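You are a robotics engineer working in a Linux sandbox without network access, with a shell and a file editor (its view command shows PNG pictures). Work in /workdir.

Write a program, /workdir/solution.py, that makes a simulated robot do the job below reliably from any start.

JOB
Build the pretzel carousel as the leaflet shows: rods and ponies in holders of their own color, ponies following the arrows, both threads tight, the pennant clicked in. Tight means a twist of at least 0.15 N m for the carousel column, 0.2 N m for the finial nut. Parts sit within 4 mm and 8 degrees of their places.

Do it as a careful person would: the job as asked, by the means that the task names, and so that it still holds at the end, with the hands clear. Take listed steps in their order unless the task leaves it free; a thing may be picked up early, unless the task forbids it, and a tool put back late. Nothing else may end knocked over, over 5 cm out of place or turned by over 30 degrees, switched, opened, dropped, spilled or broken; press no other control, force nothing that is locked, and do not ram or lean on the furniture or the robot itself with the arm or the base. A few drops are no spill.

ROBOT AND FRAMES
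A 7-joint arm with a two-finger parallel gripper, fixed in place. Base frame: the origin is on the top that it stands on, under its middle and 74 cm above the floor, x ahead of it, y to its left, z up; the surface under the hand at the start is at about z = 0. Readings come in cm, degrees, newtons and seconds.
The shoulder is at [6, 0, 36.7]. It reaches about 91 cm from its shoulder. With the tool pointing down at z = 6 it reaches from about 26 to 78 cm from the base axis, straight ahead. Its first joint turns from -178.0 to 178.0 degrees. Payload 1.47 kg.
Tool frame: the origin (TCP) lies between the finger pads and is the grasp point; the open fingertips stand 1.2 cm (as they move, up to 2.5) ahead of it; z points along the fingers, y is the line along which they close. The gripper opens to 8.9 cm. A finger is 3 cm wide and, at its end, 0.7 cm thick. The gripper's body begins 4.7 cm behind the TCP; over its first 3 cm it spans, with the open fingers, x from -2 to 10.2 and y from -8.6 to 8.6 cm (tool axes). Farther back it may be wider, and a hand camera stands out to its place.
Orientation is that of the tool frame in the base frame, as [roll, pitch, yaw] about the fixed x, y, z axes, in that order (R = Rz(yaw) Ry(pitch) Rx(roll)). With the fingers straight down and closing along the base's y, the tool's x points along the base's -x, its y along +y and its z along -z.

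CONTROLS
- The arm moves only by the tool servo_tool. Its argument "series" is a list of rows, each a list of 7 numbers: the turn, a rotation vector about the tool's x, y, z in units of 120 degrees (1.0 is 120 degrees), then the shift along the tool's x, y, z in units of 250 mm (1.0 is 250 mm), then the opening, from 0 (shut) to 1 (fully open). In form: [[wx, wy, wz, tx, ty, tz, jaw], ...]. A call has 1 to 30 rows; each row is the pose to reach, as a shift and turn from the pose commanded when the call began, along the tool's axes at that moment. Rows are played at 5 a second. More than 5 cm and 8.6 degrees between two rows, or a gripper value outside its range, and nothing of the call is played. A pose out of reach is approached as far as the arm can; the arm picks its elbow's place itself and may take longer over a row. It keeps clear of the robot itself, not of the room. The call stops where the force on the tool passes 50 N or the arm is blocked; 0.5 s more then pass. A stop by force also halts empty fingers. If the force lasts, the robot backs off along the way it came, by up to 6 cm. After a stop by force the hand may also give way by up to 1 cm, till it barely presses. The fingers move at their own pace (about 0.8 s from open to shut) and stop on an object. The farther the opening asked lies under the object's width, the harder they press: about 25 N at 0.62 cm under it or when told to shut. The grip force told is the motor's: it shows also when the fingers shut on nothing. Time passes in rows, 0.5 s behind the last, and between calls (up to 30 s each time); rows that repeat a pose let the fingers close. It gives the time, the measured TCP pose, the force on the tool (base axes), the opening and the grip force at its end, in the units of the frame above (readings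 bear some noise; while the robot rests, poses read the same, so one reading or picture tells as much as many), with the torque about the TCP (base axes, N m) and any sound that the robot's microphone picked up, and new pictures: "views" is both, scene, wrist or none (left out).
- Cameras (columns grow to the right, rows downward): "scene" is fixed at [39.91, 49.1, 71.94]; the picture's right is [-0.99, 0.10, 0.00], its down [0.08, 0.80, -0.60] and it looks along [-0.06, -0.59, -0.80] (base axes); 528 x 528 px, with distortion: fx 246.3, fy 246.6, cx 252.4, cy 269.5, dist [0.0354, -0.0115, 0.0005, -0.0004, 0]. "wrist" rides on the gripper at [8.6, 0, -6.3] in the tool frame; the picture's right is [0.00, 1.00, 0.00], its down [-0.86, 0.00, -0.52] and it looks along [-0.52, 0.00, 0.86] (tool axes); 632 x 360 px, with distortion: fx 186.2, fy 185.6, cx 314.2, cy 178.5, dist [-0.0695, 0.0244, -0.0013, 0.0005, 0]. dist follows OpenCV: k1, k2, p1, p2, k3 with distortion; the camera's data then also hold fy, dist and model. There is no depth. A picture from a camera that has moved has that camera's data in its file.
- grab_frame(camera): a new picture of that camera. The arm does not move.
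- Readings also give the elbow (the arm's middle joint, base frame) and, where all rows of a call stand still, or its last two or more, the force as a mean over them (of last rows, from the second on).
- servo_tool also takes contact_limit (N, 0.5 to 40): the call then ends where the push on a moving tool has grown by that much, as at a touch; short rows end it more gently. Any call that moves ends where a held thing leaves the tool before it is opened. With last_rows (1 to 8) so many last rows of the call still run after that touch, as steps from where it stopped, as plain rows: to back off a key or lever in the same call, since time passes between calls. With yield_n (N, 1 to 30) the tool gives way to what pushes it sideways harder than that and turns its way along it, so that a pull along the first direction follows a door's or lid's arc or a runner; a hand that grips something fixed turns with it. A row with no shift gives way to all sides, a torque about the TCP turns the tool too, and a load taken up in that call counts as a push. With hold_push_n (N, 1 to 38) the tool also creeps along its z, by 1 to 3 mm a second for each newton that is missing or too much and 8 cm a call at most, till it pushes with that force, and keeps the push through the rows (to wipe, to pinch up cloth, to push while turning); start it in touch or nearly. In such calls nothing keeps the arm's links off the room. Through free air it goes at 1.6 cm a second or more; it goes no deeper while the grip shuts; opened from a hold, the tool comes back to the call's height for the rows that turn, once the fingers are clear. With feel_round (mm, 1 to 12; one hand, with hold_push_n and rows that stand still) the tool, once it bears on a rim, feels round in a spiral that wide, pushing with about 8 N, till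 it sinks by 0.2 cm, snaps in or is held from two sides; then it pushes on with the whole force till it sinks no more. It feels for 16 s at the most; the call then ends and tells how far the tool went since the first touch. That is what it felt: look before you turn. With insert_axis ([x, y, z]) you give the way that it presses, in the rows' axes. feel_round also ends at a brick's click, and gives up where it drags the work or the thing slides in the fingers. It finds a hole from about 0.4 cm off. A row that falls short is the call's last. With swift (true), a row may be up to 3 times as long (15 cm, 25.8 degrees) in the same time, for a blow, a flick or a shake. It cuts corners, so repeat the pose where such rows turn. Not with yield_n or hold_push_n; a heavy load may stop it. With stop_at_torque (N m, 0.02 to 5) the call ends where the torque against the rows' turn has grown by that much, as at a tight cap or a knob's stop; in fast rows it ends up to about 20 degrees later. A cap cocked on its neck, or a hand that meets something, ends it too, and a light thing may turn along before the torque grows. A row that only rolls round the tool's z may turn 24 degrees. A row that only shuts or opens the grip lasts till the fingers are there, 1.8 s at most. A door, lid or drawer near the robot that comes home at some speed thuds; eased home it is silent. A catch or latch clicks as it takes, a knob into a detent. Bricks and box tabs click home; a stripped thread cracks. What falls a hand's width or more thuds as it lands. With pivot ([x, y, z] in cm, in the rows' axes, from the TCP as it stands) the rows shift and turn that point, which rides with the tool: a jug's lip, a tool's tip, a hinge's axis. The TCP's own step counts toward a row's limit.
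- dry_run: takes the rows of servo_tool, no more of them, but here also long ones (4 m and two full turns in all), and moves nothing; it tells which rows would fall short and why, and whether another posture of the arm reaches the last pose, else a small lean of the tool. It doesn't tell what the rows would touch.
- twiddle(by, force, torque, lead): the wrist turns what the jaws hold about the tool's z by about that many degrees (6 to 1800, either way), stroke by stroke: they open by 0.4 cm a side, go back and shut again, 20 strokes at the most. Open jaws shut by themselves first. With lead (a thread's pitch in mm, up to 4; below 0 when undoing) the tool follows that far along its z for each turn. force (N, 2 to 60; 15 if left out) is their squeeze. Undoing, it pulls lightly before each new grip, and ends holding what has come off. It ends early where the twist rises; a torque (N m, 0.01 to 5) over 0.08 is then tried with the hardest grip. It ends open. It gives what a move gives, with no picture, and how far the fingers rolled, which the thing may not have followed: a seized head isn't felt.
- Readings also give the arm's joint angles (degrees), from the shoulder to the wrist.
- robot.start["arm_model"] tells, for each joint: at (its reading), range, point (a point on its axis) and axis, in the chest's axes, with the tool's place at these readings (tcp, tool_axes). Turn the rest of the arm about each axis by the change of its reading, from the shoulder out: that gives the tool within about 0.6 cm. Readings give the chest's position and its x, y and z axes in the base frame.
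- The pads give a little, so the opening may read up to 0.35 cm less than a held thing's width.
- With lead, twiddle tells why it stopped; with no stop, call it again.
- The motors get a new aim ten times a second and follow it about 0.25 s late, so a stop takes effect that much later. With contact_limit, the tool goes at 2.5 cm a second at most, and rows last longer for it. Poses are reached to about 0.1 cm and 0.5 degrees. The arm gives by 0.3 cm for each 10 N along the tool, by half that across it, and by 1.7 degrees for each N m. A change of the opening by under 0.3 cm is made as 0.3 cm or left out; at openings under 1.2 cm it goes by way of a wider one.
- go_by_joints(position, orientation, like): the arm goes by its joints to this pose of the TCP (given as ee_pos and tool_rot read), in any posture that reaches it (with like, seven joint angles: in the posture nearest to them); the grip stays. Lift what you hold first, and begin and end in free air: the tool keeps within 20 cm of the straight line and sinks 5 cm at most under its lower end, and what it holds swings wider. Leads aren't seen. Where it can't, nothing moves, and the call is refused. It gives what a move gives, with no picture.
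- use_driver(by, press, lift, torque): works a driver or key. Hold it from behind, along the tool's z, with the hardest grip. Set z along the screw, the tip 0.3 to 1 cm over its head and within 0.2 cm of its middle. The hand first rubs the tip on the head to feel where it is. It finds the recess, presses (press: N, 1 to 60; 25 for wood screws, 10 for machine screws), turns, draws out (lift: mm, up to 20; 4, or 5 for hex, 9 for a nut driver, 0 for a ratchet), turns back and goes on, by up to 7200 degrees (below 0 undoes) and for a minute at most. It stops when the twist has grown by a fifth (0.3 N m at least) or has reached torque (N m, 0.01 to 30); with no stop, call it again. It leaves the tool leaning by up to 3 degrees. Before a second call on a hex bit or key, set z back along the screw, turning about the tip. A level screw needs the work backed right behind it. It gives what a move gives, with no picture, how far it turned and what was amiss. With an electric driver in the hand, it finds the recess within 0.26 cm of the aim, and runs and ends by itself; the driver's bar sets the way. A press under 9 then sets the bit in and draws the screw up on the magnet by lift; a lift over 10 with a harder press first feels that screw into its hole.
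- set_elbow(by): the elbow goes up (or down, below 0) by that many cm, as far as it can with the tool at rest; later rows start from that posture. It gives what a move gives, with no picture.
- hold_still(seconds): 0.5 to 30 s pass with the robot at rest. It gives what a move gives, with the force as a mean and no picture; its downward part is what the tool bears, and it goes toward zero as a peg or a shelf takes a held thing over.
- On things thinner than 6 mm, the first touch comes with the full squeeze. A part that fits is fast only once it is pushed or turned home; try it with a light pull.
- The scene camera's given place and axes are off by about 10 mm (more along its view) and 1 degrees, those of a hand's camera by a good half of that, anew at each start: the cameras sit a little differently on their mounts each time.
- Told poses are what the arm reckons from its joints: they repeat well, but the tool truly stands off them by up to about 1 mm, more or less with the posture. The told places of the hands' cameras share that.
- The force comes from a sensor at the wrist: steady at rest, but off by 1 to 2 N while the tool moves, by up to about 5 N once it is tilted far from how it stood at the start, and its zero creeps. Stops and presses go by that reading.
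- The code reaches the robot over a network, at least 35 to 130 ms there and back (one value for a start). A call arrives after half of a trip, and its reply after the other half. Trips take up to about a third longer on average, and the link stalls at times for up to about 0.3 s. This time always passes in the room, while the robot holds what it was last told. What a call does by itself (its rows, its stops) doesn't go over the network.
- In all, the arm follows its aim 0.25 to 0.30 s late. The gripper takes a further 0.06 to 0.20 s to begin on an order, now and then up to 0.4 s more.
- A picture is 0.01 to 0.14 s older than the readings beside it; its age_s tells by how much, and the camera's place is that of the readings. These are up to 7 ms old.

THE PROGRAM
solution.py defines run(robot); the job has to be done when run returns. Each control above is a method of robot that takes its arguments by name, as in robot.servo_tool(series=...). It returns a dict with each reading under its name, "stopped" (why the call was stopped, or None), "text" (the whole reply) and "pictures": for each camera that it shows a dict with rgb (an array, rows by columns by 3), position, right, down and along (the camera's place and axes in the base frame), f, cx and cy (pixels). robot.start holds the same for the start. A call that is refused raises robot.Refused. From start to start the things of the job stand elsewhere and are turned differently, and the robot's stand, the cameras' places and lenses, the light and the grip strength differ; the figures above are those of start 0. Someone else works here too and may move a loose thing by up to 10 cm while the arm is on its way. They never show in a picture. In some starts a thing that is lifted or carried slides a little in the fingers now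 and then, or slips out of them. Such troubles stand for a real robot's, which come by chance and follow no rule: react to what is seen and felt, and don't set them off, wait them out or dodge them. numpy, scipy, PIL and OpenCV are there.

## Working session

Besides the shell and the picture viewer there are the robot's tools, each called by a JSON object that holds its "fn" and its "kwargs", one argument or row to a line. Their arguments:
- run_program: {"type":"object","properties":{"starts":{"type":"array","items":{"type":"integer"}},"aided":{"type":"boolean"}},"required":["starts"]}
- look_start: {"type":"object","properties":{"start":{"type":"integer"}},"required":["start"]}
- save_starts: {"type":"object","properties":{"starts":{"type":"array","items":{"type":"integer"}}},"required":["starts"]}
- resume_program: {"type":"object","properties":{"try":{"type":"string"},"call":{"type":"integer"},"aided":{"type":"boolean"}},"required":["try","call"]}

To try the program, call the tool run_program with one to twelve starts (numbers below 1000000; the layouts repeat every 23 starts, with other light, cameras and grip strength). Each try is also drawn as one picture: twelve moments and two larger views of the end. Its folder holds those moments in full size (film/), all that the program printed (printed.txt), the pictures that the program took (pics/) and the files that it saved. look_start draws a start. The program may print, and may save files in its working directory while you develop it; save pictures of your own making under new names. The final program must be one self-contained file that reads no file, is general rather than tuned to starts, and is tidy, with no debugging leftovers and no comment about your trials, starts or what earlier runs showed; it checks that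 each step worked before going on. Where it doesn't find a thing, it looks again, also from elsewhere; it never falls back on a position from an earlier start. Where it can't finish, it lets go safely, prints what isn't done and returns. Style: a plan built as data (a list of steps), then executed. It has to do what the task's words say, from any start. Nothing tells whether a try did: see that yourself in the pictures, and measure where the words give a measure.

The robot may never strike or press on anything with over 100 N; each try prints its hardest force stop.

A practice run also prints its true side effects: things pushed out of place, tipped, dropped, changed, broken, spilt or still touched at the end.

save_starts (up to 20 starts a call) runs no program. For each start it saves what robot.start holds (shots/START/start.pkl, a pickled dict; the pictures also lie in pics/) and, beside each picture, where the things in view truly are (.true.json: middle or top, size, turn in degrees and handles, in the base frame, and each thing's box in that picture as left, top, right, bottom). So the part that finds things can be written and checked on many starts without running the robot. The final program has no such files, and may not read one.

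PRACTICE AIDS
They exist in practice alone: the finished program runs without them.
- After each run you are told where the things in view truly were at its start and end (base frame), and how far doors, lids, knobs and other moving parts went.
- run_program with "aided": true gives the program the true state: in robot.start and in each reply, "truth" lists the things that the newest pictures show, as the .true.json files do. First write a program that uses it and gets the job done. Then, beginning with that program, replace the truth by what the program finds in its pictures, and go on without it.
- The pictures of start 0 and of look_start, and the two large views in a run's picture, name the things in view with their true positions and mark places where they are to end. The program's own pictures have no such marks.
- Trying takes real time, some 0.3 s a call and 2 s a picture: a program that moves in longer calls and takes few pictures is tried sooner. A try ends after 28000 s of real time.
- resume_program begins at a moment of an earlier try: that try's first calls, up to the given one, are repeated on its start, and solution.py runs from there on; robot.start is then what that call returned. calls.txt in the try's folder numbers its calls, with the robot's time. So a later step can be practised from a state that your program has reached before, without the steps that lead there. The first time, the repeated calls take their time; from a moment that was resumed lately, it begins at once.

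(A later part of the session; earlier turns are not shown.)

```bash
cd /workdir && cat src/m_plan* src/n_hands*
```

```text
# ---------------------------------------------------------------- choosing grips

# 'path' runs from the tool's pose at the thing by way of the gate, where the load is free, into the open.
Stance = collections.namedtuple("Stance", "path posture turn")
Move = collections.namedtuple("Move", "cost grip seat stances")

# Costs: of a move that needs no second thought, of a new grip, of shifting the base, of a step that can't be done.
EASY, REGRIP, SHIFT, NO_WAY = 8.0, 4.0, 3.0, 100.0
HOVER = 4.5


def awkwardness(T, shoulder):
    """How far a place is from the handiest distance to the arm."""
    return abs(norm((T[:3, 3] - shoulder)[:2]) - 45)


class Stances:
    """The ways to hold a thing at one place, by grip and turn. They are worked out only as far as they matter."""

    def __init__(self, planner, thing, grips, seat=None, near=None):
        self.motion, self.thing = planner.motion, thing
        self.blocks = planner.scene.obstacles(thing.family())
        self.lift = (seat or thing.seat or Seat(None, None)).lift
        self.spins = bool(seat and seat.spins)
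        places = [(turn, seat_pose(seat, turn)) for turn in seat.turns] if seat else [(0, thing.T)]
        known, self.ways = {}, []
        self.index = np.zeros((len(grips), len(places)), int)
        for (i, grip), (j, (turn, T)) in itertools.product(enumerate(grips), enumerate(places)):
            key = (grip.opening, *np.round((T @ grip.pose)[:3].ravel() + 1e-4, 2))
            if key not in known:
                known[key] = len(self.ways)
                self.ways.append((grip, T))
            self.index[i, j] = known[key]
        self.turns = [turn for turn, _ in places]
        tools = [T @ grip.pose for grip, T in self.ways]
        self.postures = [sorted(((strain + planner.mistrust(tool) + (0 if near is None else norm(q - near) / 150), q)
                                 for strain, q in options), key=first)
                         for tool, options in zip(tools, self.motion.postures(tools))]
        self.cost = np.array([options[0][0] if options else np.inf for options in self.postures])
        self.cramp, self.paths = {}, {}

    def work_out(self, k):
        """Takes way k one stage further; tells whether it was already worked out in full."""
        if k in self.paths:
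            return True
        if k not in self.cramp:
            self.cramp[k] = self.crampedness(*self.ways[k])
        else:
            path = self.way_out(*self.ways[k], self.postures[k][0][1])
            if path:
                self.paths[k] = path
            else:
                del self.postures[k][0]
        self.cost[k] = self.postures[k][0][0] + self.cramp[k] if self.postures[k] else np.inf
        return False

    def crampedness(self, grip, T):
        tool, own = T @ grip.pose, self.thing.shape.blocks.moved(T)
        fingers = moved_balls(tool, np.r_[finger_balls(grip.opening), finger_balls(grip.width)])
        palm = np.r_[palm_balls(grip.opening), palm_balls(grip.width)]
        finger_gap, palm_gap = self.blocks.gap(fingers), self.blocks.gap(moved_balls(tool, palm))
        if self.spins:
            palm_gap = min(self.blocks.gap(moved_balls(tool @ flat(0, 0, turn), palm)) for turn in range(0, 360, 20)) - 0.6
        palm_gap = min(palm_gap, own.gap(moved_balls(tool, palm)) + 0.2)
        if finger_gap < 0.1 or palm_gap < 0.4 * self.motion.caution:
            return np.inf
        return 2 * max(0, 1 - finger_gap / 0.6) + 2 * max(0, 1 - palm_gap / 1.5)

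    def way_out(self, grip, T, q):
        """The path and its last posture, if it is free both for the open hand and for the loaded one."""
        tool = T @ grip.pose
        load = moved_balls(inv(grip.pose), self.thing.shape.balls)
        empty, shut, loaded = hand_balls(grip.opening), hand_balls(grip.width), hand_balls(grip.width, load)
        around = self.blocks + self.thing.shape.blocks.moved(T)
        rise = [shifted(tool, h * UP) for h in np.linspace(0, self.lift, math.ceil(self.lift / 1.2) + 1)]
        outward = (tool[:3, 3] - self.motion.kin.shoulder) * (1, 1, 0)
        handier = outward / norm(outward) * np.sign(45 - norm(outward))

        def free(posture, riders, margin):
            return (self.motion.spare(posture, padded(empty, margin), around) > 0
                    and self.motion.spare(posture, padded(riders, margin), self.blocks) > 0)

        for direction in (UP, -tool[:3, 2], 0.8 * UP + 0.6 * handier, 0.6 * UP + 0.8 * handier):
            poses = rise + [shifted(rise[-1], s * direction) for s in np.arange(1.2, 20, 1.2)]
            passed = []
            for k, (pose, posture) in enumerate(zip(poses, self.motion.along(q, poses))):
                if not free(posture, loaded if k >= len(rise) else shut, 0.05):
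                    break
                passed.append((pose, posture))
                if lowest(pose, loaded) > CRUISE and k >= len(rise) and free(posture, loaded, TRAVEL_MARGIN):
                    break
            if len(passed) < len(rise):
                return None
            for pose, posture in passed[:len(rise) - 1:-1]:
                if free(posture, loaded, TRAVEL_MARGIN):
                    return [tool, rise[-1], pose], posture
        return None

    def best(self):
        """For each grip, its cheapest way so far."""
        return self.index[np.arange(len(self.index)), self.cost[self.index].argmin(axis=1)]

    def joints(self, ways):
        return np.array([self.postures[k][0][1] if self.postures[k] else np.zeros(7) for k in ways])

    def stance(self, i, k):
        return Stance(*self.paths[k], self.turns[list(self.index[i]).index(k)])


def cheapest(grips, seat, *places):
    """The cheapest grip that serves at all the places, or None. A long swing between them counts against it."""
    while grips:
        ways = [place.best() for place in places]
        total = np.array([grip.cost for grip in grips]) + sum(place.cost[k] for place, k in zip(places, ways))
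        swings = np.diff([place.joints(k) for place, k in zip(places, ways)], axis=0)
        i = int(np.argmin(total + np.linalg.norm(swings, axis=2).sum(axis=0) / 90))
        if not np.isfinite(total[i]):
            break
        if all(place.work_out(k[i]) for place, k in zip(places, ways)):
            return Move(total[i], grips[i], seat, [place.stance(i, k[i]) for place, k in zip(places, ways)])
    return None


def suited(grips, seat):
    """The grips that serve at a seat: where the thing is to be spun, only those along its axis."""
    return [grip for grip in grips if grip.pose[2, 2] < -0.998 or not seat.spins]


class Planner:
    """Chooses how to take a thing to its seat, if need be by way of another place."""

    def __init__(self, motion, scene):
        self.motion, self.scene, self.failed = motion, scene, []

    def mistrust(self, tool):
        """Extra cost for a tool pose like one that has led to trouble."""
        return 2 * sum(norm((tool - other)[:3, 3]) < 2 and turn_between(tool, other) < 12 for other in self.failed) ** 2

    def hold(self, thing, grips, seat=None, near=None):
        """How to hold a thing at a seat, or where it is."""
        return cheapest(grips, seat, Stances(self, thing, grips, seat, near))

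    def at_seat(self, thing, seat, near=None):
        return self.hold(thing, suited(thing.shape.rests["upright"].grips, seat), seat, near)

    def transfer(self, thing, seat, near=None):
        grips = suited(thing.grips(), seat)
        return cheapest(grips, seat, Stances(self, thing, grips, near=near), Stances(self, thing, grips, seat))

    def stopovers(self, thing, rest):
        """Seats where a thing can be put down for a new grip; each way round counts as one where that matters."""
        shoulder = self.motion.kin.shoulder
        if rest != "upright" or not thing.berths:
            return list(itertools.islice(self.scene.spots(thing, shoulder, rest), 4))
        free = sorted(self.scene.vacant(thing.berths, thing), key=lambda seat: awkwardness(seat_pose(seat), shoulder))
        if len(thing.shape.turns) > 1:
            return free
        return [seat._replace(turns=(turn,)) for seat in free for turn in seat.turns if turn % 45 == 0]

    def next_move(self, thing, seat, near=None, stops=2):
        """The first move toward the seat, with a cost for the whole way; None if there is no way."""
        best = self.transfer(thing, seat, near)
        if stops and not best and not (self.at_seat(thing, seat) and self.hold(thing, thing.grips())):
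            return None
        for rest in ["upright", thing.rest][:min(stops, 1 + (thing.rest != "upright"))]:
            for stopover in self.stopovers(thing, rest):
                if best and best.cost < (EASY if best.seat is seat else EASY + REGRIP):
                    return best
                move = self.transfer(thing, stopover, near)
                if not move:
                    continue
                with in_thought([thing]):
                    onward = self.next_move(thing.settle(stopover, move.stances[1].turn), seat, stops=rest != "upright")
                if onward and (not best or max(move.cost, onward.cost) + REGRIP < best.cost):
                    best = move._replace(cost=max(move.cost, onward.cost) + REGRIP)
        return best

    def snatch(self, thing, near):
        """How to pick a loose thing up roughly; the move has no seat."""
        if thing.host or (thing.grips() and (len(thing.shape.rests) == 1 or self.scene.roomy(thing))):
            return None
        return self.hold(thing, [grip for grip in thing.shape.rough if (thing.T @ grip.pose)[2, 2] < -0.3], near=near)

    def put_down(self, thing, grip, seat, near, misses):
        """How to bring a thing that is in the hand to the seat, or else to a holder or the table. After every two
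        misses one more of these is passed over; for a pony also the stalls, which are as tight as the slots."""
        choices = [[seat] if seat and suited([grip], seat) else [], self.stopovers(thing, "upright")]
        choices += [self.stopovers(thing, rest) for rest in thing.shape.rests if rest != "upright"]
        places = itertools.chain(*choices[misses // 2 * (1 + (thing.shape is PONY)):])
        return next(filter(None, (self.hold(thing, [grip], place, near) for place in places)), None)

    def lay_downs(self, thing, riders, near):
        """Tool poses and postures that hold a thing over the bare table as nearly at rest as they can, the best first."""
        name = list(thing.shape.rests)[-1]
        ups = np.array([rest.pose[2, :3] for key, rest in thing.shape.rests.items() if key != "upright"] or [UP])
        spots = itertools.islice(self.scene.spots(thing, self.motion.kin.shoulder, name), 0, 5, 2)
        tools = [hand_pose(seat.pose[:3, 3], side, lean) @ frame(R=rot("x", roll))
                 for seat, side, lean, roll in itertools.product(spots, ROUND[::2], LEANS[:5], (0, -20, 20))]
        tools = [shifted(tool, (HOVER - lowest(tool, riders)) * UP) for tool in tools]
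        options = [(strain + self.mistrust(tool) + norm(q - near) / 100 - 12 * max(ups @ (tool @ thing.local)[2, :3])
                    + 2 * lowest(tool @ thing.local, thing.shape.balls), tool, q)
                   for tool, postures in zip(tools, self.motion.postures(tools)) for strain, q in postures]
        return [option[1:] for option in sorted(options, key=first)]

    def toil(self, steps, seats_only=False, enough=np.inf):
        """How much harder than easy the steps would be, as the scene stands."""
        total = 0.0
        with in_thought([step.thing for step in steps]):
            for thing, seat in ((step.thing, step.seat) for step in steps):
                if total < enough and not seats_only:
                    move = self.next_move(thing, seat)
                    total += max(0, move.cost - EASY - REGRIP * (move.seat is not seat)) if move else NO_WAY
                elif total < enough and (seat.spins or thing.shape is PONY):
                    move = self.at_seat(thing, seat)
                    total += max(0, move.cost - EASY / 2) if move else NO_WAY
                thing.settle(seat, seat.turns[0])
        return total

    def better_site(self, base, steps):
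        """A seat for the base at which the steps are much easier than where it stands, or None."""
        bound = self.toil(steps, seats_only=True) - SHIFT
        sites = [Seat(None, base.T), *itertools.islice(self.scene.spots(base, self.motion.kin.shoulder, apart=5), 30)]
        ranked = []
        for turn, site in itertools.product((0, 20, -20, 10, -10, 30), sites):
            if bound > 0 and sum(cost < 1 for cost, _ in ranked) < 3:
                with in_thought([base]):
                    base.settle(site, turn)
                    ranked.append((self.toil(steps, True, min(bound, NO_WAY)), site._replace(turns=(turn,))))
        ranked = [site for cost, site in sorted(ranked, key=lambda rank: int(rank[0])) if cost < min(bound, NO_WAY)]
        best, least = None, self.toil(steps) - SHIFT if ranked else 0
        for site in itertools.islice((site for site in ranked if least > 0 and self.transfer(base, site)), 4):
            with in_thought([base]):
                base.settle(site, site.turns[0])
                cost = self.toil(steps, enough=least)
            if cost < least:
                best, least = site, cost - SHIFT
        return best


# ---------------------------------------------------------------- taking and putting

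TOUCH = 3.0
BUMP = 7.0
NUDGES = [(0, 0, 0), (0.13, 0, 0), (-0.13, 0, 0), (0, 0.2, 0), (0, -0.2, 0), (0.26, 0, 0), (-0.26, 0, 0)]


class Hands:
    """Takes things and puts them in their seats, by sight and by touch."""

    def __init__(self, eyes, planner):
        self.eyes, self.planner, self.mover, self.arm = eyes, planner, eyes.mover, eyes.arm
        self.grip, self.misses, self.last_aim, self.way_back = Grip(np.eye(4), 0, 0), 0, np.eye(4), []

    def checked(self, goal):
        """The goal, provided it is near enough to the one that was planned for."""
        if norm((goal - self.last_aim)[:3, 3]) > 1.2 or turn_between(goal, self.last_aim) > 9:
            raise Trouble("things don't stand as planned")
        return goal

    def come_down(self, stance, aim):
        """Follows a stance's path down to its gate, toward the tool pose that aim() makes out; gives that pose."""
        tool, gate, clear = stance.path
        self.last_aim = tool
        if not self.mover.go(clear, stance.posture):
            raise NoWay("there is no free way")
        lift, out = (gate - tool)[:3, 3], (clear - gate)[:3, 3]
        self.way_back = [clear[:3, 3]]
        for offset in (lift + out * np.clip((3.5 - lift[2]) / norm(out), 0, 1), lift):
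            goal = self.checked(aim())
            self.arm.slide(shifted(goal, offset), contact_limit=BUMP)
            if norm((self.arm.T - shifted(goal, offset))[:3, 3]) > 1.2:
                raise Trouble("something is in the way")
        self.way_back.insert(0, goal[:3, 3] + lift)
        return goal

    def withdraw(self):
        """Goes back the way the hand came; where the arm is in its own way, with the elbow set anew."""
        while self.way_back:
            goal = frame(self.way_back.pop(0), self.arm.asked[:3, :3])
            for rise in (6, -12, None):
                if self.arm.slide(goal, 1.2) or self.arm.reading["stopped"] or not rise:
                    break
                with contextlib.suppress(Trouble):
                    self.arm.call("set_elbow", self.arm.asked, by=rise)

    def enclose(self, thing, grip, stance):
        """Brings the open fingers round a thing."""
        def aim():
            self.eyes.track(thing, [self.eyes.look()])
            return thing.T @ grip.pose

        self.arm.set_jaws(grip.opening)
        goal = self.come_down(stance, aim)
        if not self.arm.slide(goal, 0.4, contact_limit=TOUCH + 1) and norm((self.arm.T - goal)[:3, 3]) > 0.25:
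            raise Trouble(f"the fingers don't get round the {thing}", thing)
        self.grip = grip

    def holds(self):
        return abs(self.arm.width - self.grip.width) < 0.45 and self.arm.reading["gripper_force"] > 3

    def shut(self, thing):
        self.arm.set_jaws(self.grip.width - thing.shape.squeeze)
        if not self.holds():
            raise Missing(thing)

    def take(self, thing, grip, stance):
        self.enclose(thing, grip, stance)
        unloaded = self.arm.force[2]
        self.shut(thing)
        gripped = self.arm.T
        if thing.host and thing.host.shape is TRAY:
            self.arm.slide(frame(self.way_back[0], self.arm.asked[:3, :3]), 1.2)
            if unloaded - self.arm.force[2] > 1.15:
                self.arm.slide(gripped, 0.4, contact_limit=BUMP)
                raise Trouble(f"the {thing} is stuck in the {thing.host}", thing)
        off = untwist(inv(gripped) @ thing.T @ grip.pose) * (1, 0, 1, 0, 1, 0)
        thing.put(twist(off) @ inv(grip.pose) @ flat(0, 0, grip.swivel), self.arm, thing.rest)
        self.misses = 0
        self.withdraw()
        self.check_hold(thing)

    def check_hold(self, thing):
        if not self.holds():
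            raise Missing(thing)

    def height_over(self, goal):
        return (self.arm.T - goal)[2, 3]

    def touch_down(self, thing, goal, depth):
        """Goes down till the held thing bears; tells whether that is near the goal."""
        for push, pace in ((TOUCH, 0.1 if thing.shape is PONY else 0.25), (TOUCH + 1, 0.1)):
            if self.arm.slide(shifted(goal, -UP), pace, contact_limit=push):
                raise Trouble(f"nothing bears the {thing}")
            self.check_hold(thing)
            if self.height_over(goal) < depth / 2:
                return True
        return False

    def poke_round(self, thing, aim, seat):
        """Lifts the held thing off the rim and tries places close by; tells whether it went in."""
        for nudge in NUDGES:
            self.arm.slide(shifted(self.arm.asked, 0.5 * UP))
            target = shifted(self.checked(aim()), seat_pose(seat)[:3, :3] @ nudge)
            self.arm.slide(shifted(target, max(self.height_over(target), seat.depth + 0.3) * UP), contact_limit=BUMP)
            if self.touch_down(thing, target, seat.depth):
                return True
        return False

    def feel_round(self, thing, aim, seat):
        """Rubs the held thing round on the rim; tells whether it went in, though it may have slid in the fingers."""
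        goal = aim()
        for _ in range(3):
            self.arm.play([np.zeros(6)] * 3, hold_push_n=5, feel_round=4, insert_axis=(-self.arm.T[2, :3]).tolist())
            self.check_hold(thing)
            if self.height_over(goal) < (1.8 if thing.shape in SLIM and self.arm.reading["stopped"] else seat.depth / 2):
                return True
        return False

    def lower(self, thing, seat, stance):
        """Lets the held thing down till it bears in the seat; gives its turn there."""
        turn = min(seat.turns, key=lambda turn: turn_between(seat_pose(seat, turn) @ inv(thing.local), stance.path[0]))

        def goal():
            return seat_pose(seat, turn) @ inv(thing.local)

        def aim():
            self.check_hold(thing)
            views = [self.eyes.look()]
            self.eyes.track_in_hand(thing, views)
            if seat.host and seat.host.shape in (BASE, TRAY):
                self.eyes.track(seat.host, views, seat_pose(seat)[:3, 3])
            return shifted(goal(), self.eyes.hole_offset(seat, views))

        if seat.host and thing.shape in (GUIDE, CANOPY):
            self.eyes.track(seat.host, self.eyes.views_of(seat.host.T[:3, 3], 38, lean=0))
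        self.come_down(stance, aim)
        if not self.touch_down(thing, goal(), seat.depth) and self.height_over(aim()) > (seat.depth / 2 if seat.host else 2.5):
            search = self.poke_round if thing.shape is PONY else self.feel_round
            if not (seat.host and search(thing, aim, seat)):
                raise Trouble(f"the {thing} doesn't go in", seat.host)
        return turn

    def let_go(self, thing, seat, turn):
        thing.settle(seat, turn)
        self.arm.set_jaws(self.grip.opening)
        self.withdraw()

    def lay_down(self, thing):
        """Lays the held thing on the bare table, however it is held, and looks how it has come to lie."""
        if not self.mover.go_to_any(self.planner.lay_downs(thing, self.mover.riders(), self.arm.joints)):
            raise NoWay(f"there is no place for the {thing}")
        self.last_aim, self.way_back = self.arm.T, [self.arm.T[:3, 3] + 2 * UP]
        self.release_below()
        self.eyes.locate(thing, [])

    def release_below(self):
        """Goes straight down till the hand or its load bears, lets go there and withdraws."""
        self.arm.slide(shifted(self.arm.T, -self.arm.T[2, 3] * UP), 0.4, contact_limit=TOUCH)
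        self.arm.set_jaws(self.grip.opening)
        for thing in self.arm.guests[:]:
            thing.lay(thing.T)
        self.withdraw()

    def plan_put_down(self, thing, seat):
        return self.planner.put_down(thing, self.grip._replace(pose=inv(thing.local)), seat, self.arm.joints, self.misses)

    def bring(self, thing, seat):
        """Takes a thing to its seat, by way of other places where it needs a new grip. Ends with it still held."""
        self.set_aside(keep=thing)
        for _ in range(5):
            if thing.held:
                move = self.plan_put_down(thing, seat)
            else:
                move = self.planner.next_move(thing, seat, self.arm.joints) or self.planner.snatch(thing, self.arm.joints)
                if not move:
                    break
                self.take(thing, move.grip, move.stances[0])
            if move and move.seat is seat:
                return self.lower(thing, seat, move.stances[-1])
            self.put_away(thing, move)
        raise NoWay(f"no grip serves for the {thing}")

    def put_away(self, thing, move):
        """Puts the held thing into the move's seat, or on the table where there is none."""
        if move and move.seat:
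            self.let_go(thing, move.seat, self.lower(thing, move.seat, move.stances[-1]))
        else:
            self.lay_down(thing)

    def set_aside(self, keep=None):
        """Frees the hand of what it holds."""
        for thing in [thing for thing in self.arm.guests if thing is not keep]:
            self.put_away(thing, self.plan_put_down(thing, None))

    def back_out(self):
        """Breaks off what the hand was at; gives the thing that has left it, if one has."""
        dropped = None if self.holds() else next(iter(self.arm.guests), None)
        if self.arm.asked_width < self.grip.width and (dropped or not self.arm.guests):
            self.arm.set_jaws(self.grip.opening)
        if not dropped:
            self.planner.failed.append(self.last_aim)
            self.misses += 1
        self.withdraw()
        return dropped

    def press(self, force, most, done=lambda: False):
        """Pushes straight down, bit by bit, till done, or till the force or the longest way is reached."""
        start, zero = self.arm.T, self.arm.force[2]
        step = np.r_[-0.1 * start[2, :3], np.zeros(3)]
        for _ in range(25):
            if done() or self.arm.force[2] - zero > force or (start - self.arm.T)[2, 3] > most:
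                break
            self.arm.play([step, step])

    def wrench(self, thing, enough):
        """Turns the enclosed thing clockwise about its axis till the twist is enough; gives the twist that was felt."""
        def twist_now():
            lever = (self.arm.T - thing.T)[:3, 3] / 100
            return self.arm.reading["torque"][2] + np.cross(lever, self.arm.force)[2]

        zero, felt = twist_now(), [0.0, 0.0]
        self.shut(thing)
        axis, start = frame(thing.T[:3, 3]), shifted(self.arm.T, -0.1 * UP)
        for angle in range(3, 37, 3):
            self.arm.slide(axis @ flat(0, 0, -angle) @ inv(axis) @ start, turn=1.6)
            felt.append(twist_now() - zero)
            if sorted(felt)[-2] > enough:
                break
        self.arm.set_jaws(self.grip.opening)
        self.arm.slide(shifted(start, 0.1 * UP))
        return sorted(felt)[-2]
```

```bash
cd /workdir && cat src/g_fit* src/q_job* src/p_kit*
```

```text
# ---------------------------------------------------------------- things and where they sit

# A place for a thing: 'turns' are the yaws that fit as well, 'lift' is how far above it the thing is free,
# 'depth' how far it goes in below the last rim that could hold it up, 'spins' whether the hand turns round there,
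# 'guide' a loose plate that it passes on the way in.
Seat = collections.namedtuple("Seat", "host pose turns lift depth spins rest guide",
                              defaults=(ROUND, 1.0, 1.2, False, "upright", None))


class Thing:
    """Something on the table. Its pose is kept relative to its host, so it follows whatever it stands in."""

    def __init__(self, name, shape, colour=None, berths=()):
        self.name, self.shape, self.colour, self.berths = name, shape, colour, berths
        self.host, self.local, self.seat, self.guests, self.marks = None, np.eye(4), None, [], []
        self.rest = next(iter(shape.rests))

    def __str__(self):
        return f"{self.colour} {self.name}" if self.colour else self.name

    @property
    def T(self):
        return self.host.T @ self.local if self.host else self.local

    @property
    def held(self):
        return self.host.held if isinstance(self.host, Thing) else self.host is not None

    def put(self, local, host=None, rest="upright", seat=None):
        if self.host:
            self.host.guests.remove(self)
        if host:
            host.guests.append(self)
        self.host, self.local, self.rest, self.seat = host, local, rest, seat
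        return self

    def settle(self, seat, turn=0.0):
        return self.put(seat.pose @ flat(0, 0, turn), seat.host, seat.rest, seat)

    def lay(self, T, seats=()):
        """Takes a pose in which the thing was seen: in one of the seats, or else loose and named by its nearest rest."""
        for seat in seats:
            D = inv(seat_pose(seat)) @ T
            if norm(D[:2, 3]) < 0.45 and -1 < D[2, 3] < 0.45 and D[2, 2] > math.cos(math.radians(10)):
                aligned = seat.turns is ROUND or any(abs(wrap(yaw_of(D) - turn)) < 6 for turn in seat.turns)
                return self.put(inv(seat.host.T) @ T, seat.host, "upright", seat if aligned else seat._replace())
        spun = [T @ flat(0, 0, turn) for turn in (range(360) if self.shape.turns is ROUND else (0,))]
        name, T = max(itertools.product(self.shape.rests, spun), key=lambda way: self.shape.rests[way[0]].pose[2, :3] @ way[1][2, :3])
        on_top = T[2, 3] > self.shape.rests[name].pose[2, 3] + 0.3
        return self.put(T, None, name, Seat(None, T, lift=3.0) if on_top else None)

    def grips(self):
        """The grips for the way it lies; none where it lies askew."""
        pose, grips = self.shape.rests[self.rest]
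        return grips if pose[2, :3] @ self.T[2, :3] > math.cos(math.radians(10)) else []

    def painted(self, spots):
        """Coloured spots of its shape as (colour, points in the base frame)."""
        return [(self.colour if colour == "own" else colour, apply(self.T, P)) for colour, P in spots]

    def root(self):
        return self.host.root() if isinstance(self.host, Thing) else self

    def family(self):
        return [self] + [member for guest in self.guests for member in guest.family()]

    def blocks(self):
        return self.shape.blocks.moved(self.T)


def bulk(things):
    return sum((thing.blocks() for thing in things), Blocks())


@contextlib.contextmanager
def in_thought(things):
    """Lets things be moved in the scene, and puts them back afterwards."""
    before = [(thing.local, thing.host, thing.rest, thing.seat) for thing in things]
    try:
        yield
    finally:
        for thing, state in zip(things, before):
            thing.put(*state)


def seat_pose(seat, turn=0.0):
    return (seat.host.T if seat.host else np.eye(4)) @ seat.pose @ flat(0, 0, turn)


class Scene:
    """The table and the things on it, as last seen."""

    def __init__(self, table):
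        self.table, self.things, self.explored = table, [], False

    def others(self, things=()):
        return [thing for thing in self.things if thing not in things and not thing.held]

    def vacant(self, seats, thing):
        """Those of the seats that are free for a thing."""
        return [seat for seat in seats if not any(norm((other.T - seat_pose(seat))[:3, 3]) < 1
                                                  for other in self.others([thing, seat.host]))]

    def roomy(self, thing):
        """Whether a thing lies well away from all else."""
        return (self.table.room + bulk(self.others(thing.family()))).gap(moved_balls(thing.T, thing.shape.balls)) > 5

    def obstacles(self, without=()):
        return self.table.room + self.table.top + (bulk(self.others(without)) if self.explored else self.table.unexplored)

    def spots(self, thing, shoulder, rest="upright", apart=8):
        """Seats on the bare table: roomy ones at a handy distance from the arm first."""
        P = apply(self.table.T, grid(*(np.arange(-h, h, 2.0) for h in self.table.half)).reshape(-1, 3))
        balls = moved_balls(thing.shape.rests[rest].pose, thing.shape.balls)
        middle = (balls.min(axis=0) + balls.max(axis=0))[:2] / 2
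        size = (np.linalg.norm(balls[:, :2] - middle, axis=1) + balls[:, 3]).max()
        blocks = self.table.room + bulk(self.others(thing.family()))
        foot, waist, head = (blocks.nearest(P + z * UP) for z in (1, 8, 20))
        foot = np.minimum(foot, waist) - size
        cost = (((np.linalg.norm((P - shoulder)[:, :2], axis=1) - 44) / 12) ** 2 + 4 * np.maximum(0, 1 - head / 26)
                + 1.5 * np.maximum(0, 1 - foot / 8) + np.linalg.norm(P - thing.T[:3, 3], axis=1) / 50)
        cost[(foot < 1.5) | (self.table.inset(P) < size + 3)] = np.inf
        while np.isfinite(cost.min()):
            p = P[np.argmin(cost)]
            cost[np.linalg.norm(P - p, axis=1) < apart] = np.inf
            if rest == "upright":
                yield Seat(None, flat(*p[:2], yaw_of(thing.T)))
                continue
            for yaw in heading(p - shoulder) + np.array([70, -70]):
                yield Seat(None, flat(*p[:2], yaw) @ flat(*-middle) @ thing.shape.rests[rest].pose, (0,), rest=rest)


# ---------------------------------------------------------------- fitting outlines to pictures

def seen_outline(things, view, hiders):
    """Points on the things' outlines that the view should show, their pixels and the outline's normals there."""
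    rows = []
    for thing in things:
        for solid in thing.shape.solids:
            W = thing.T @ solid.T
            r = solid.outline(apply(inv(W), view.eye))
            rows.append(np.c_[apply(W, r[:, :3]), r[:, 3:6] @ W[:3, :3].T, r[:, 6:] @ W[:3, :3].T])
    rows = np.concatenate(rows)
    rows = rows[view.inside(view.project(rows[:, :3]), 5)]
    for blocks, grow in ((bulk(things), -0.06), (hiders, 0.1), (view.gripper if things[0].held else view.hand, 0.15)):
        rows = rows[~blocks.hides(view.eye, rows[:, :3], grow)]
    P, along = rows[:, :3], rows[:, 3:6] / np.linalg.norm(rows[:, 3:6], axis=1, keepdims=True)
    uv = view.project(P)
    tangent = view.project(P + 0.01 * along) - uv
    normal = tangent[:, ::-1] * (-1, 1) / (np.linalg.norm(tangent, axis=1, keepdims=True) + 1e-12)
    outward = ((view.project(P + 0.01 * rows[:, 6:]) - uv) * normal).sum(axis=1, keepdims=True)
    return P, uv, normal * np.sign(outward)


def edge_offsets(view, uv, normal, radius):
    """Pixels along each normal to the nearest clear edge, or nan. A wide search heeds only where the table begins."""
    steps = np.arange(-radius - 1, radius + 1.01, 0.25)
    line = sample(view.likeness("table") if radius > 6 else view.smooth, uv[:, None] + normal[:, None] * steps[:, None])
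    change, steps = line[:, 8:] - line[:, :-8], steps[4:-4]
    contrast = 50 * change if radius > 6 else np.linalg.norm(change, axis=2)
    peaks = np.zeros(contrast.shape, bool)
    peaks[:, 2:-2] = (contrast[:, 2:-2] >= contrast[:, 1:-3]) & (contrast[:, 2:-2] > contrast[:, 3:-1])
    k = np.clip(np.argmax(peaks * contrast * np.exp(-0.5 * (steps / radius) ** 2), axis=1), 2, len(steps) - 3)
    i = np.arange(len(k))
    a, b, c = contrast[i, k - 2], contrast[i, k], contrast[i, k + 2]
    offset = steps[k] + 0.5 * np.clip(0.5 * (a - c) / np.minimum(a - 2 * b + c, -1e-6), -1, 1)
    return np.where(peaks[i, k] & (b > 14), offset, np.nan)


class Fit:
    """A thing whose pose is to be fitted: 'spread' tells how far it may be off along and about the axes of the frame
    'about', and 'focus' is a point near which the outline counts most."""

    def __init__(self, thing, scene, spread, about=None, focus=None):
        self.thing, self.spread, self.focus = thing, np.maximum(spread, 1e-4), focus
        self.members = [member for member in thing.family() if norm((member.T - thing.T)[:2, 3]) < 0.5]
        self.hiders = STAND + bulk(scene.others(self.members))
        self.about, self.before = frame(thing.T[:3, 3]) if about is None else about, thing.T
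        self.count, self.match = 0, 0.0

    def weights(self, P):
        return np.ones(len(P)) if self.focus is None else 0.3 + 3 * np.exp(-((P - self.focus) ** 2).sum(axis=1) / 12)

    def set(self, x):
        T = self.about @ twist(x) @ inv(self.about) @ self.before
        self.thing.local = inv(self.thing.host.T) @ T if self.thing.host else T


def slopes(T, P, pull):
    """Change of the pixel offsets with a shift (cm) and a turn (degrees) in the frame T."""
    pull = pull @ T[:3, :3]
    return np.c_[pull, np.cross(apply(inv(T), P), pull) * math.pi / 180]


def adjust(fits, views, radii=(5, 3, 2, 1.5), mount=None):
    """Moves the things till their outlines lie on the pictures' edges; with 'mount' also the camera on its bracket."""
    spread = np.concatenate([fit.spread for fit in fits] + [np.full(6, 1e-4 if mount is None else 0.7)])
    x = np.zeros(len(spread))
    for radius in radii:
        A, b, heed, owner = [], [], [], []
        for (k, fit), view in itertools.product(enumerate(fits), views):
            P, uv, normal = seen_outline(fit.members, view, fit.hiders)
            pull = np.stack([((view.project(P + 0.01 * e) - uv) * normal).sum(axis=1) * 100 for e in np.eye(3)], axis=1)
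            J = np.zeros((len(P), len(x)))
            J[:, 6 * k:6 * k + 6], J[:, -6:] = slopes(fit.about @ twist(x[6 * k:6 * k + 6]), P, pull), -slopes(view.T, P, pull)
            A.append(J)
            b.append(edge_offsets(view, uv, normal, radius))
            heed.append(fit.weights(P))
            owner.append(np.full(len(P), k))
        A, b, heed, owner = map(np.concatenate, (A, b, heed, owner))
        found, b, step = np.isfinite(b), np.nan_to_num(b), np.zeros(len(x))
        for scale in np.maximum(0.35, 0.6 * radius * 0.7 ** np.arange(10)):
            weight = 2 * heed * found / (1 + ((b - A @ step) / scale / 1.5) ** 2) ** 2
            step = np.linalg.solve((A.T * weight) @ A + np.diag(spread ** -2), (A.T * weight) @ b - x / spread ** 2)
        close = found & (np.abs(b - A @ step) < 0.8)
        x += step
        for k, fit in enumerate(fits):
            fit.set(x[6 * k:6 * k + 6])
            fit.count = int((owner == k).sum())
            fit.match = close[owner == k].sum() / max(fit.count, 1)
        for view in views if mount is not None else ():
            view.T = view.told @ mount @ twist(x[-6:])
    return None if mount is None else mount @ twist(x[-6:])


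# ---------------------------------------------------------------- the job

THREAD_PITCH = 1.35
TRIES = 9

# For each thread: how far it goes down (cm), the twist at which spinning ends, the one asked for and the one aimed at.
Thread = collections.namedtuple("Thread", "travel snug tight firm")
THREADS = {COLUMN: Thread(0.5, 0.12, 0.15, 0.21), NUT: Thread(0.85, 0.25, 0.2, 0.25)}


class Job:
    """Carries out the plan step by step, checks each step and mends what it can."""

    def __init__(self, robot):
        self.arm, self.kit, self.motion = Arm(robot), Kit(), Motion(robot.start)
        self.scene = Scene(Table([View(picture) for picture in robot.start["pictures"].values()]))
        self.eyes, self.planner = Eyes(Mover(self.arm, self.motion, self.scene)), Planner(self.motion, self.scene)
        self.hands, self.plan = Hands(self.eyes, self.planner), []

    def prepare(self):
        """Looks the kit over and makes the plan."""
        self.eyes.study(self.kit, self.eyes.take_stock(self.kit))
        self.plan = make_plan(self.kit, self.motion.kin.shoulder)

    def find_again(self, thing):
        """Looks for a thing anew; its steps are then open again."""
        steps = [step for step in self.plan if step.thing is thing]
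        for step in steps:
            step.done = False
        self.eyes.locate(thing, [step.seat for step in steps])

    def confirm(self, thing, views=()):
        """Makes sure that a thing sits where it was put; where that isn't plain at a glance, it is looked for."""
        seat = thing.seat
        with in_thought([thing]):
            plain = self.eyes.sees(thing, views or [self.eyes.look()], LEANING, least=0.55)
        if not plain:
            self.find_again(thing)
        if thing.seat is not seat:
            raise Trouble(f"the {thing} doesn't sit right")

    def enclose(self, thing, grips):
        self.hands.set_aside()
        move = self.planner.hold(thing, grips, near=self.arm.joints)
        if not move:
            raise NoWay(f"the {thing} can't be reached")
        self.hands.enclose(thing, move.grip, move.stances[0])

    def make_room_round(self, base, _):
        """Shifts the bare base where the hand can't get all round it."""
        if base.guests:
            return
        if base.held:
            self.hands.set_aside()
        caution, self.motion.caution = self.motion.caution, 1.3 * self.motion.caution
        site = self.planner.better_site(base, [step for step in self.plan if step.seat])
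        self.motion.caution = caution
        if site:
            self.hands.let_go(base, site, self.hands.bring(base, site))
            self.eyes.track(base, [self.eyes.look()])

    def seat(self, thing, seat):
        if thing.seat is not seat:
            self.hands.let_go(thing, seat, self.hands.bring(thing, seat))
        self.confirm(thing)

    def look_over(self, base, _):
        """Makes sure from all sides that no rod or pony has been knocked."""
        sides = heading(base.T[:3, 3] - self.motion.kin.shoulder) + np.array([-135, -45, 45, 135])
        views = [view for side in sides for view in self.eyes.views_of(base.T[:3, 3] + 6 * UP, 28, side, 5)]
        self.eyes.track(base, views or [self.eyes.look()])
        for thing in self.kit.rods + self.kit.ponies:
            self.confirm(thing, views)

    def screw_on(self, thing, seat):
        thread, grips = THREADS[thing.shape], thing.shape.rests["upright"].grips
        if thing.seat is seat:
            self.enclose(thing, suited(grips, seat))
        else:
            thing.settle(seat, self.hands.bring(thing, seat))
        slid = self.hands.height_over(thing.T @ self.hands.grip.pose)
        if slid > 0.3:
            self.arm.set_jaws(self.hands.grip.opening)
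            self.arm.slide(shifted(self.arm.T, -slid * UP), 0.2, contact_limit=TOUCH)
        start, roll = self.arm.T, self.arm.joints[6]
        if not any(self.arm.call("twiddle", by=1800, torque=thread.snug, lead=THREAD_PITCH)["stopped"] for _ in range(5)):
            raise Trouble(f"the thread of the {thing} doesn't take", thing)
        drift = (self.arm.T - start)[:3, 3] * (1, 1, 0)
        seat.host.local, thing.local = shifted(seat.host.T, drift), shifted(seat.pose, -thread.travel * UP)
        self.hands.way_back = [p + drift for p in self.hands.way_back]
        self.arm.set_jaws(self.hands.grip.opening)
        widest = max(grip.width for grip in grips)
        if self.hands.grip.width < widest:
            self.hands.withdraw()
            self.enclose(thing, [grip for grip in grips if grip.width == widest])
        else:
            self.arm.roll(roll - self.arm.joints[6])
        felt = self.hands.wrench(thing, thread.firm)
        self.hands.withdraw()
        self.confirm(thing)
        if felt < thread.tight + 0.01:
            raise Trouble(f"the {thing} took a twist of only {felt:.2f} N m")

    def click_in(self, thing, seat):
        def clicked():
            return self.arm.clicks > 0

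        if thing.seat is not seat:
            self.arm.clicks = 0
            turn = self.hands.bring(thing, seat)
            self.hands.press(12, 0.6, clicked)
            self.hands.let_go(thing, seat, turn)
        if not clicked():
            self.enclose(thing, PENNANT_PUSHES)
            self.hands.press(38, 1.5, clicked)
            self.hands.withdraw()
        self.confirm(thing)
        if not clicked():
            raise Trouble(f"the {thing} didn't click")

    def recover(self, trouble):
        """Gets the hand free and finds again what has gone astray."""
        lost = self.hands.back_out() or trouble.thing
        if lost and not lost.held and lost.host and not self.eyes.sees(lost.root(), [self.eyes.look()], NEARLY_KNOWN):
            self.find_again(lost.root())
        if lost:
            self.find_again(lost)

    def carry_out(self, step):
        self.motion.caution = 0.5 if step.put_off else 1.0
        getattr(self, step.skill)(step.thing, step.seat)
        step.done, self.planner.failed = True, []
        print("done:", step)

    def next_step(self):
        """The step to try next; None when all are done, or when a stage can't be finished."""
        left = [step for step in self.plan if not step.done]
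        ready = [step for step in left if step.stage == left[0].stage and step.tries < TRIES]
        return min(ready, key=lambda step: (not step.thing.held, step.put_off), default=None)

    def execute(self):
        while step := self.next_step():
            try:
                self.carry_out(step)
            except Trouble as trouble:
                print(f"{step}: {trouble}")
                step.tries += 1
                step.put_off += isinstance(trouble, NoWay)
                try:
                    self.recover(trouble)
                except Trouble as further:
                    print(f"{step}: {further}")
                    step.tries += 1
                    step.put_off += 1

    def stand_down(self):
        """Leaves the hand empty and clear; where no place can be planned, the load is set down right below."""
        with contextlib.suppress(Trouble):
            if not self.hands.back_out():
                self.hands.set_aside()
        with contextlib.suppress(Trouble):
            if self.arm.guests and self.hands.holds():
                self.hands.way_back = [self.arm.T[:3, 3]]
                self.hands.release_below()
            self.hands.withdraw()


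def run(robot):
    job = Job(robot)
    try:
        job.prepare()
    except Trouble as trouble:
        print(f"not done: the whole job, because {trouble}")
        return
    job.execute()
    job.stand_down()
    for step in job.plan:
        if not step.done:
            print("not done:", step)
# ---------------------------------------------------------------- the kit and the plan

@dataclasses.dataclass
class Step:
    """Steps of one stage may be taken in any order; 'skill' is the method of Job that carries the step out."""
    stage: int
    skill: str
    thing: Thing
    seat: Seat = None
    done: bool = False
    tries: int = 0
    put_off: int = 0

    def __str__(self):
        return f"{self.skill.replace('_', ' ')} the {self.thing}"


class Kit:
    """The things of the job, each in its holder. 'ride' is 0 where the arrows run counter-clockwise, else 180."""

    def __init__(self):
        self.base, self.column, self.guide = Thing("base", BASE), Thing("column", COLUMN), Thing("rod guide", GUIDE)
        self.canopy, self.nut = Thing("canopy", CANOPY), Thing("finial nut", NUT)
        self.rack, self.tray = Thing("rod rack", RACK), Thing("pony tray", TRAY)
        self.leaflet, self.peg_block = Thing("leaflet", LEAFLET), Thing("peg block", PEG_BLOCK)
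        sockets = [Seat(self.rack, T, ROUND, 2.6, 1.8) for T in SOCKETS]
        stalls = [Seat(self.tray, T, (0, 180), 1.6, 0.95) for T in STALLS]
        self.rods = [Thing("rod", ROD, "candy", sockets).settle(seat) for seat in sockets]
        self.ponies = [Thing("pony", PONY, "paint", stalls).settle(seat) for seat in stalls]
        socket = Seat(self.rack, PENNANT_SOCKET, ROUND, 1.8, 1.0)
        self.pennant = Thing("pennant", PENNANT, None, [socket]).settle(socket)
        self.loose = [self.base, self.leaflet, self.canopy, self.rack, self.tray, self.guide, self.peg_block,
                      self.column, self.nut]
        self.ride = 0


def make_plan(kit, shoulder):
    """The leaflet's steps. Rods and ponies go to holders of their own colour, those at a handy distance first."""
    def on_column(height, lift, depth, turns=ROUND, spins=False):
        return Seat(kit.base, flat(0, 0, 0, height), turns, lift, depth, spins)

    def matched(parts, holders):
        for part in sorted(parts, key=lambda part: awkwardness(part.T, shoulder)):
            yield part, holders.pop([colour for colour, _ in holders].index(part.colour))[1]

    colours = [colour for colour, _ in kit.base.marks]
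    cups = [(colour, Seat(kit.base, T, ROUND, 9.3, 1.6, guide=kit.guide)) for colour, T in zip(colours[:6], CUPS)]
    slots = [(colour, Seat(kit.base, T, (kit.ride,), 2.0, 1.1)) for colour, T in zip(colours[6:], SLOTS)]
    return [Step(1, "make_room_round", kit.base),
            Step(2, "screw_on", kit.column, on_column(3.1, 1.8, 0.8, spins=True)),
            Step(3, "seat", kit.guide, on_column(10.4, 10.3, 1.2, GUIDE.turns)),
            *(Step(4, "seat", rod, seat) for rod, seat in matched(kit.rods, cups)),
            *(Step(5, "seat", pony, seat) for pony, seat in matched(kit.ponies, slots)),
            Step(6, "look_over", kit.base),
            Step(7, "seat", kit.canopy, on_column(13.0, 7.7, 1.2)),
            Step(8, "screw_on", kit.nut, on_column(19.65, 1.0, 0.8, spins=True)),
            Step(9, "click_in", kit.pennant, on_column(20.6, 1.8, 0.9))]
```

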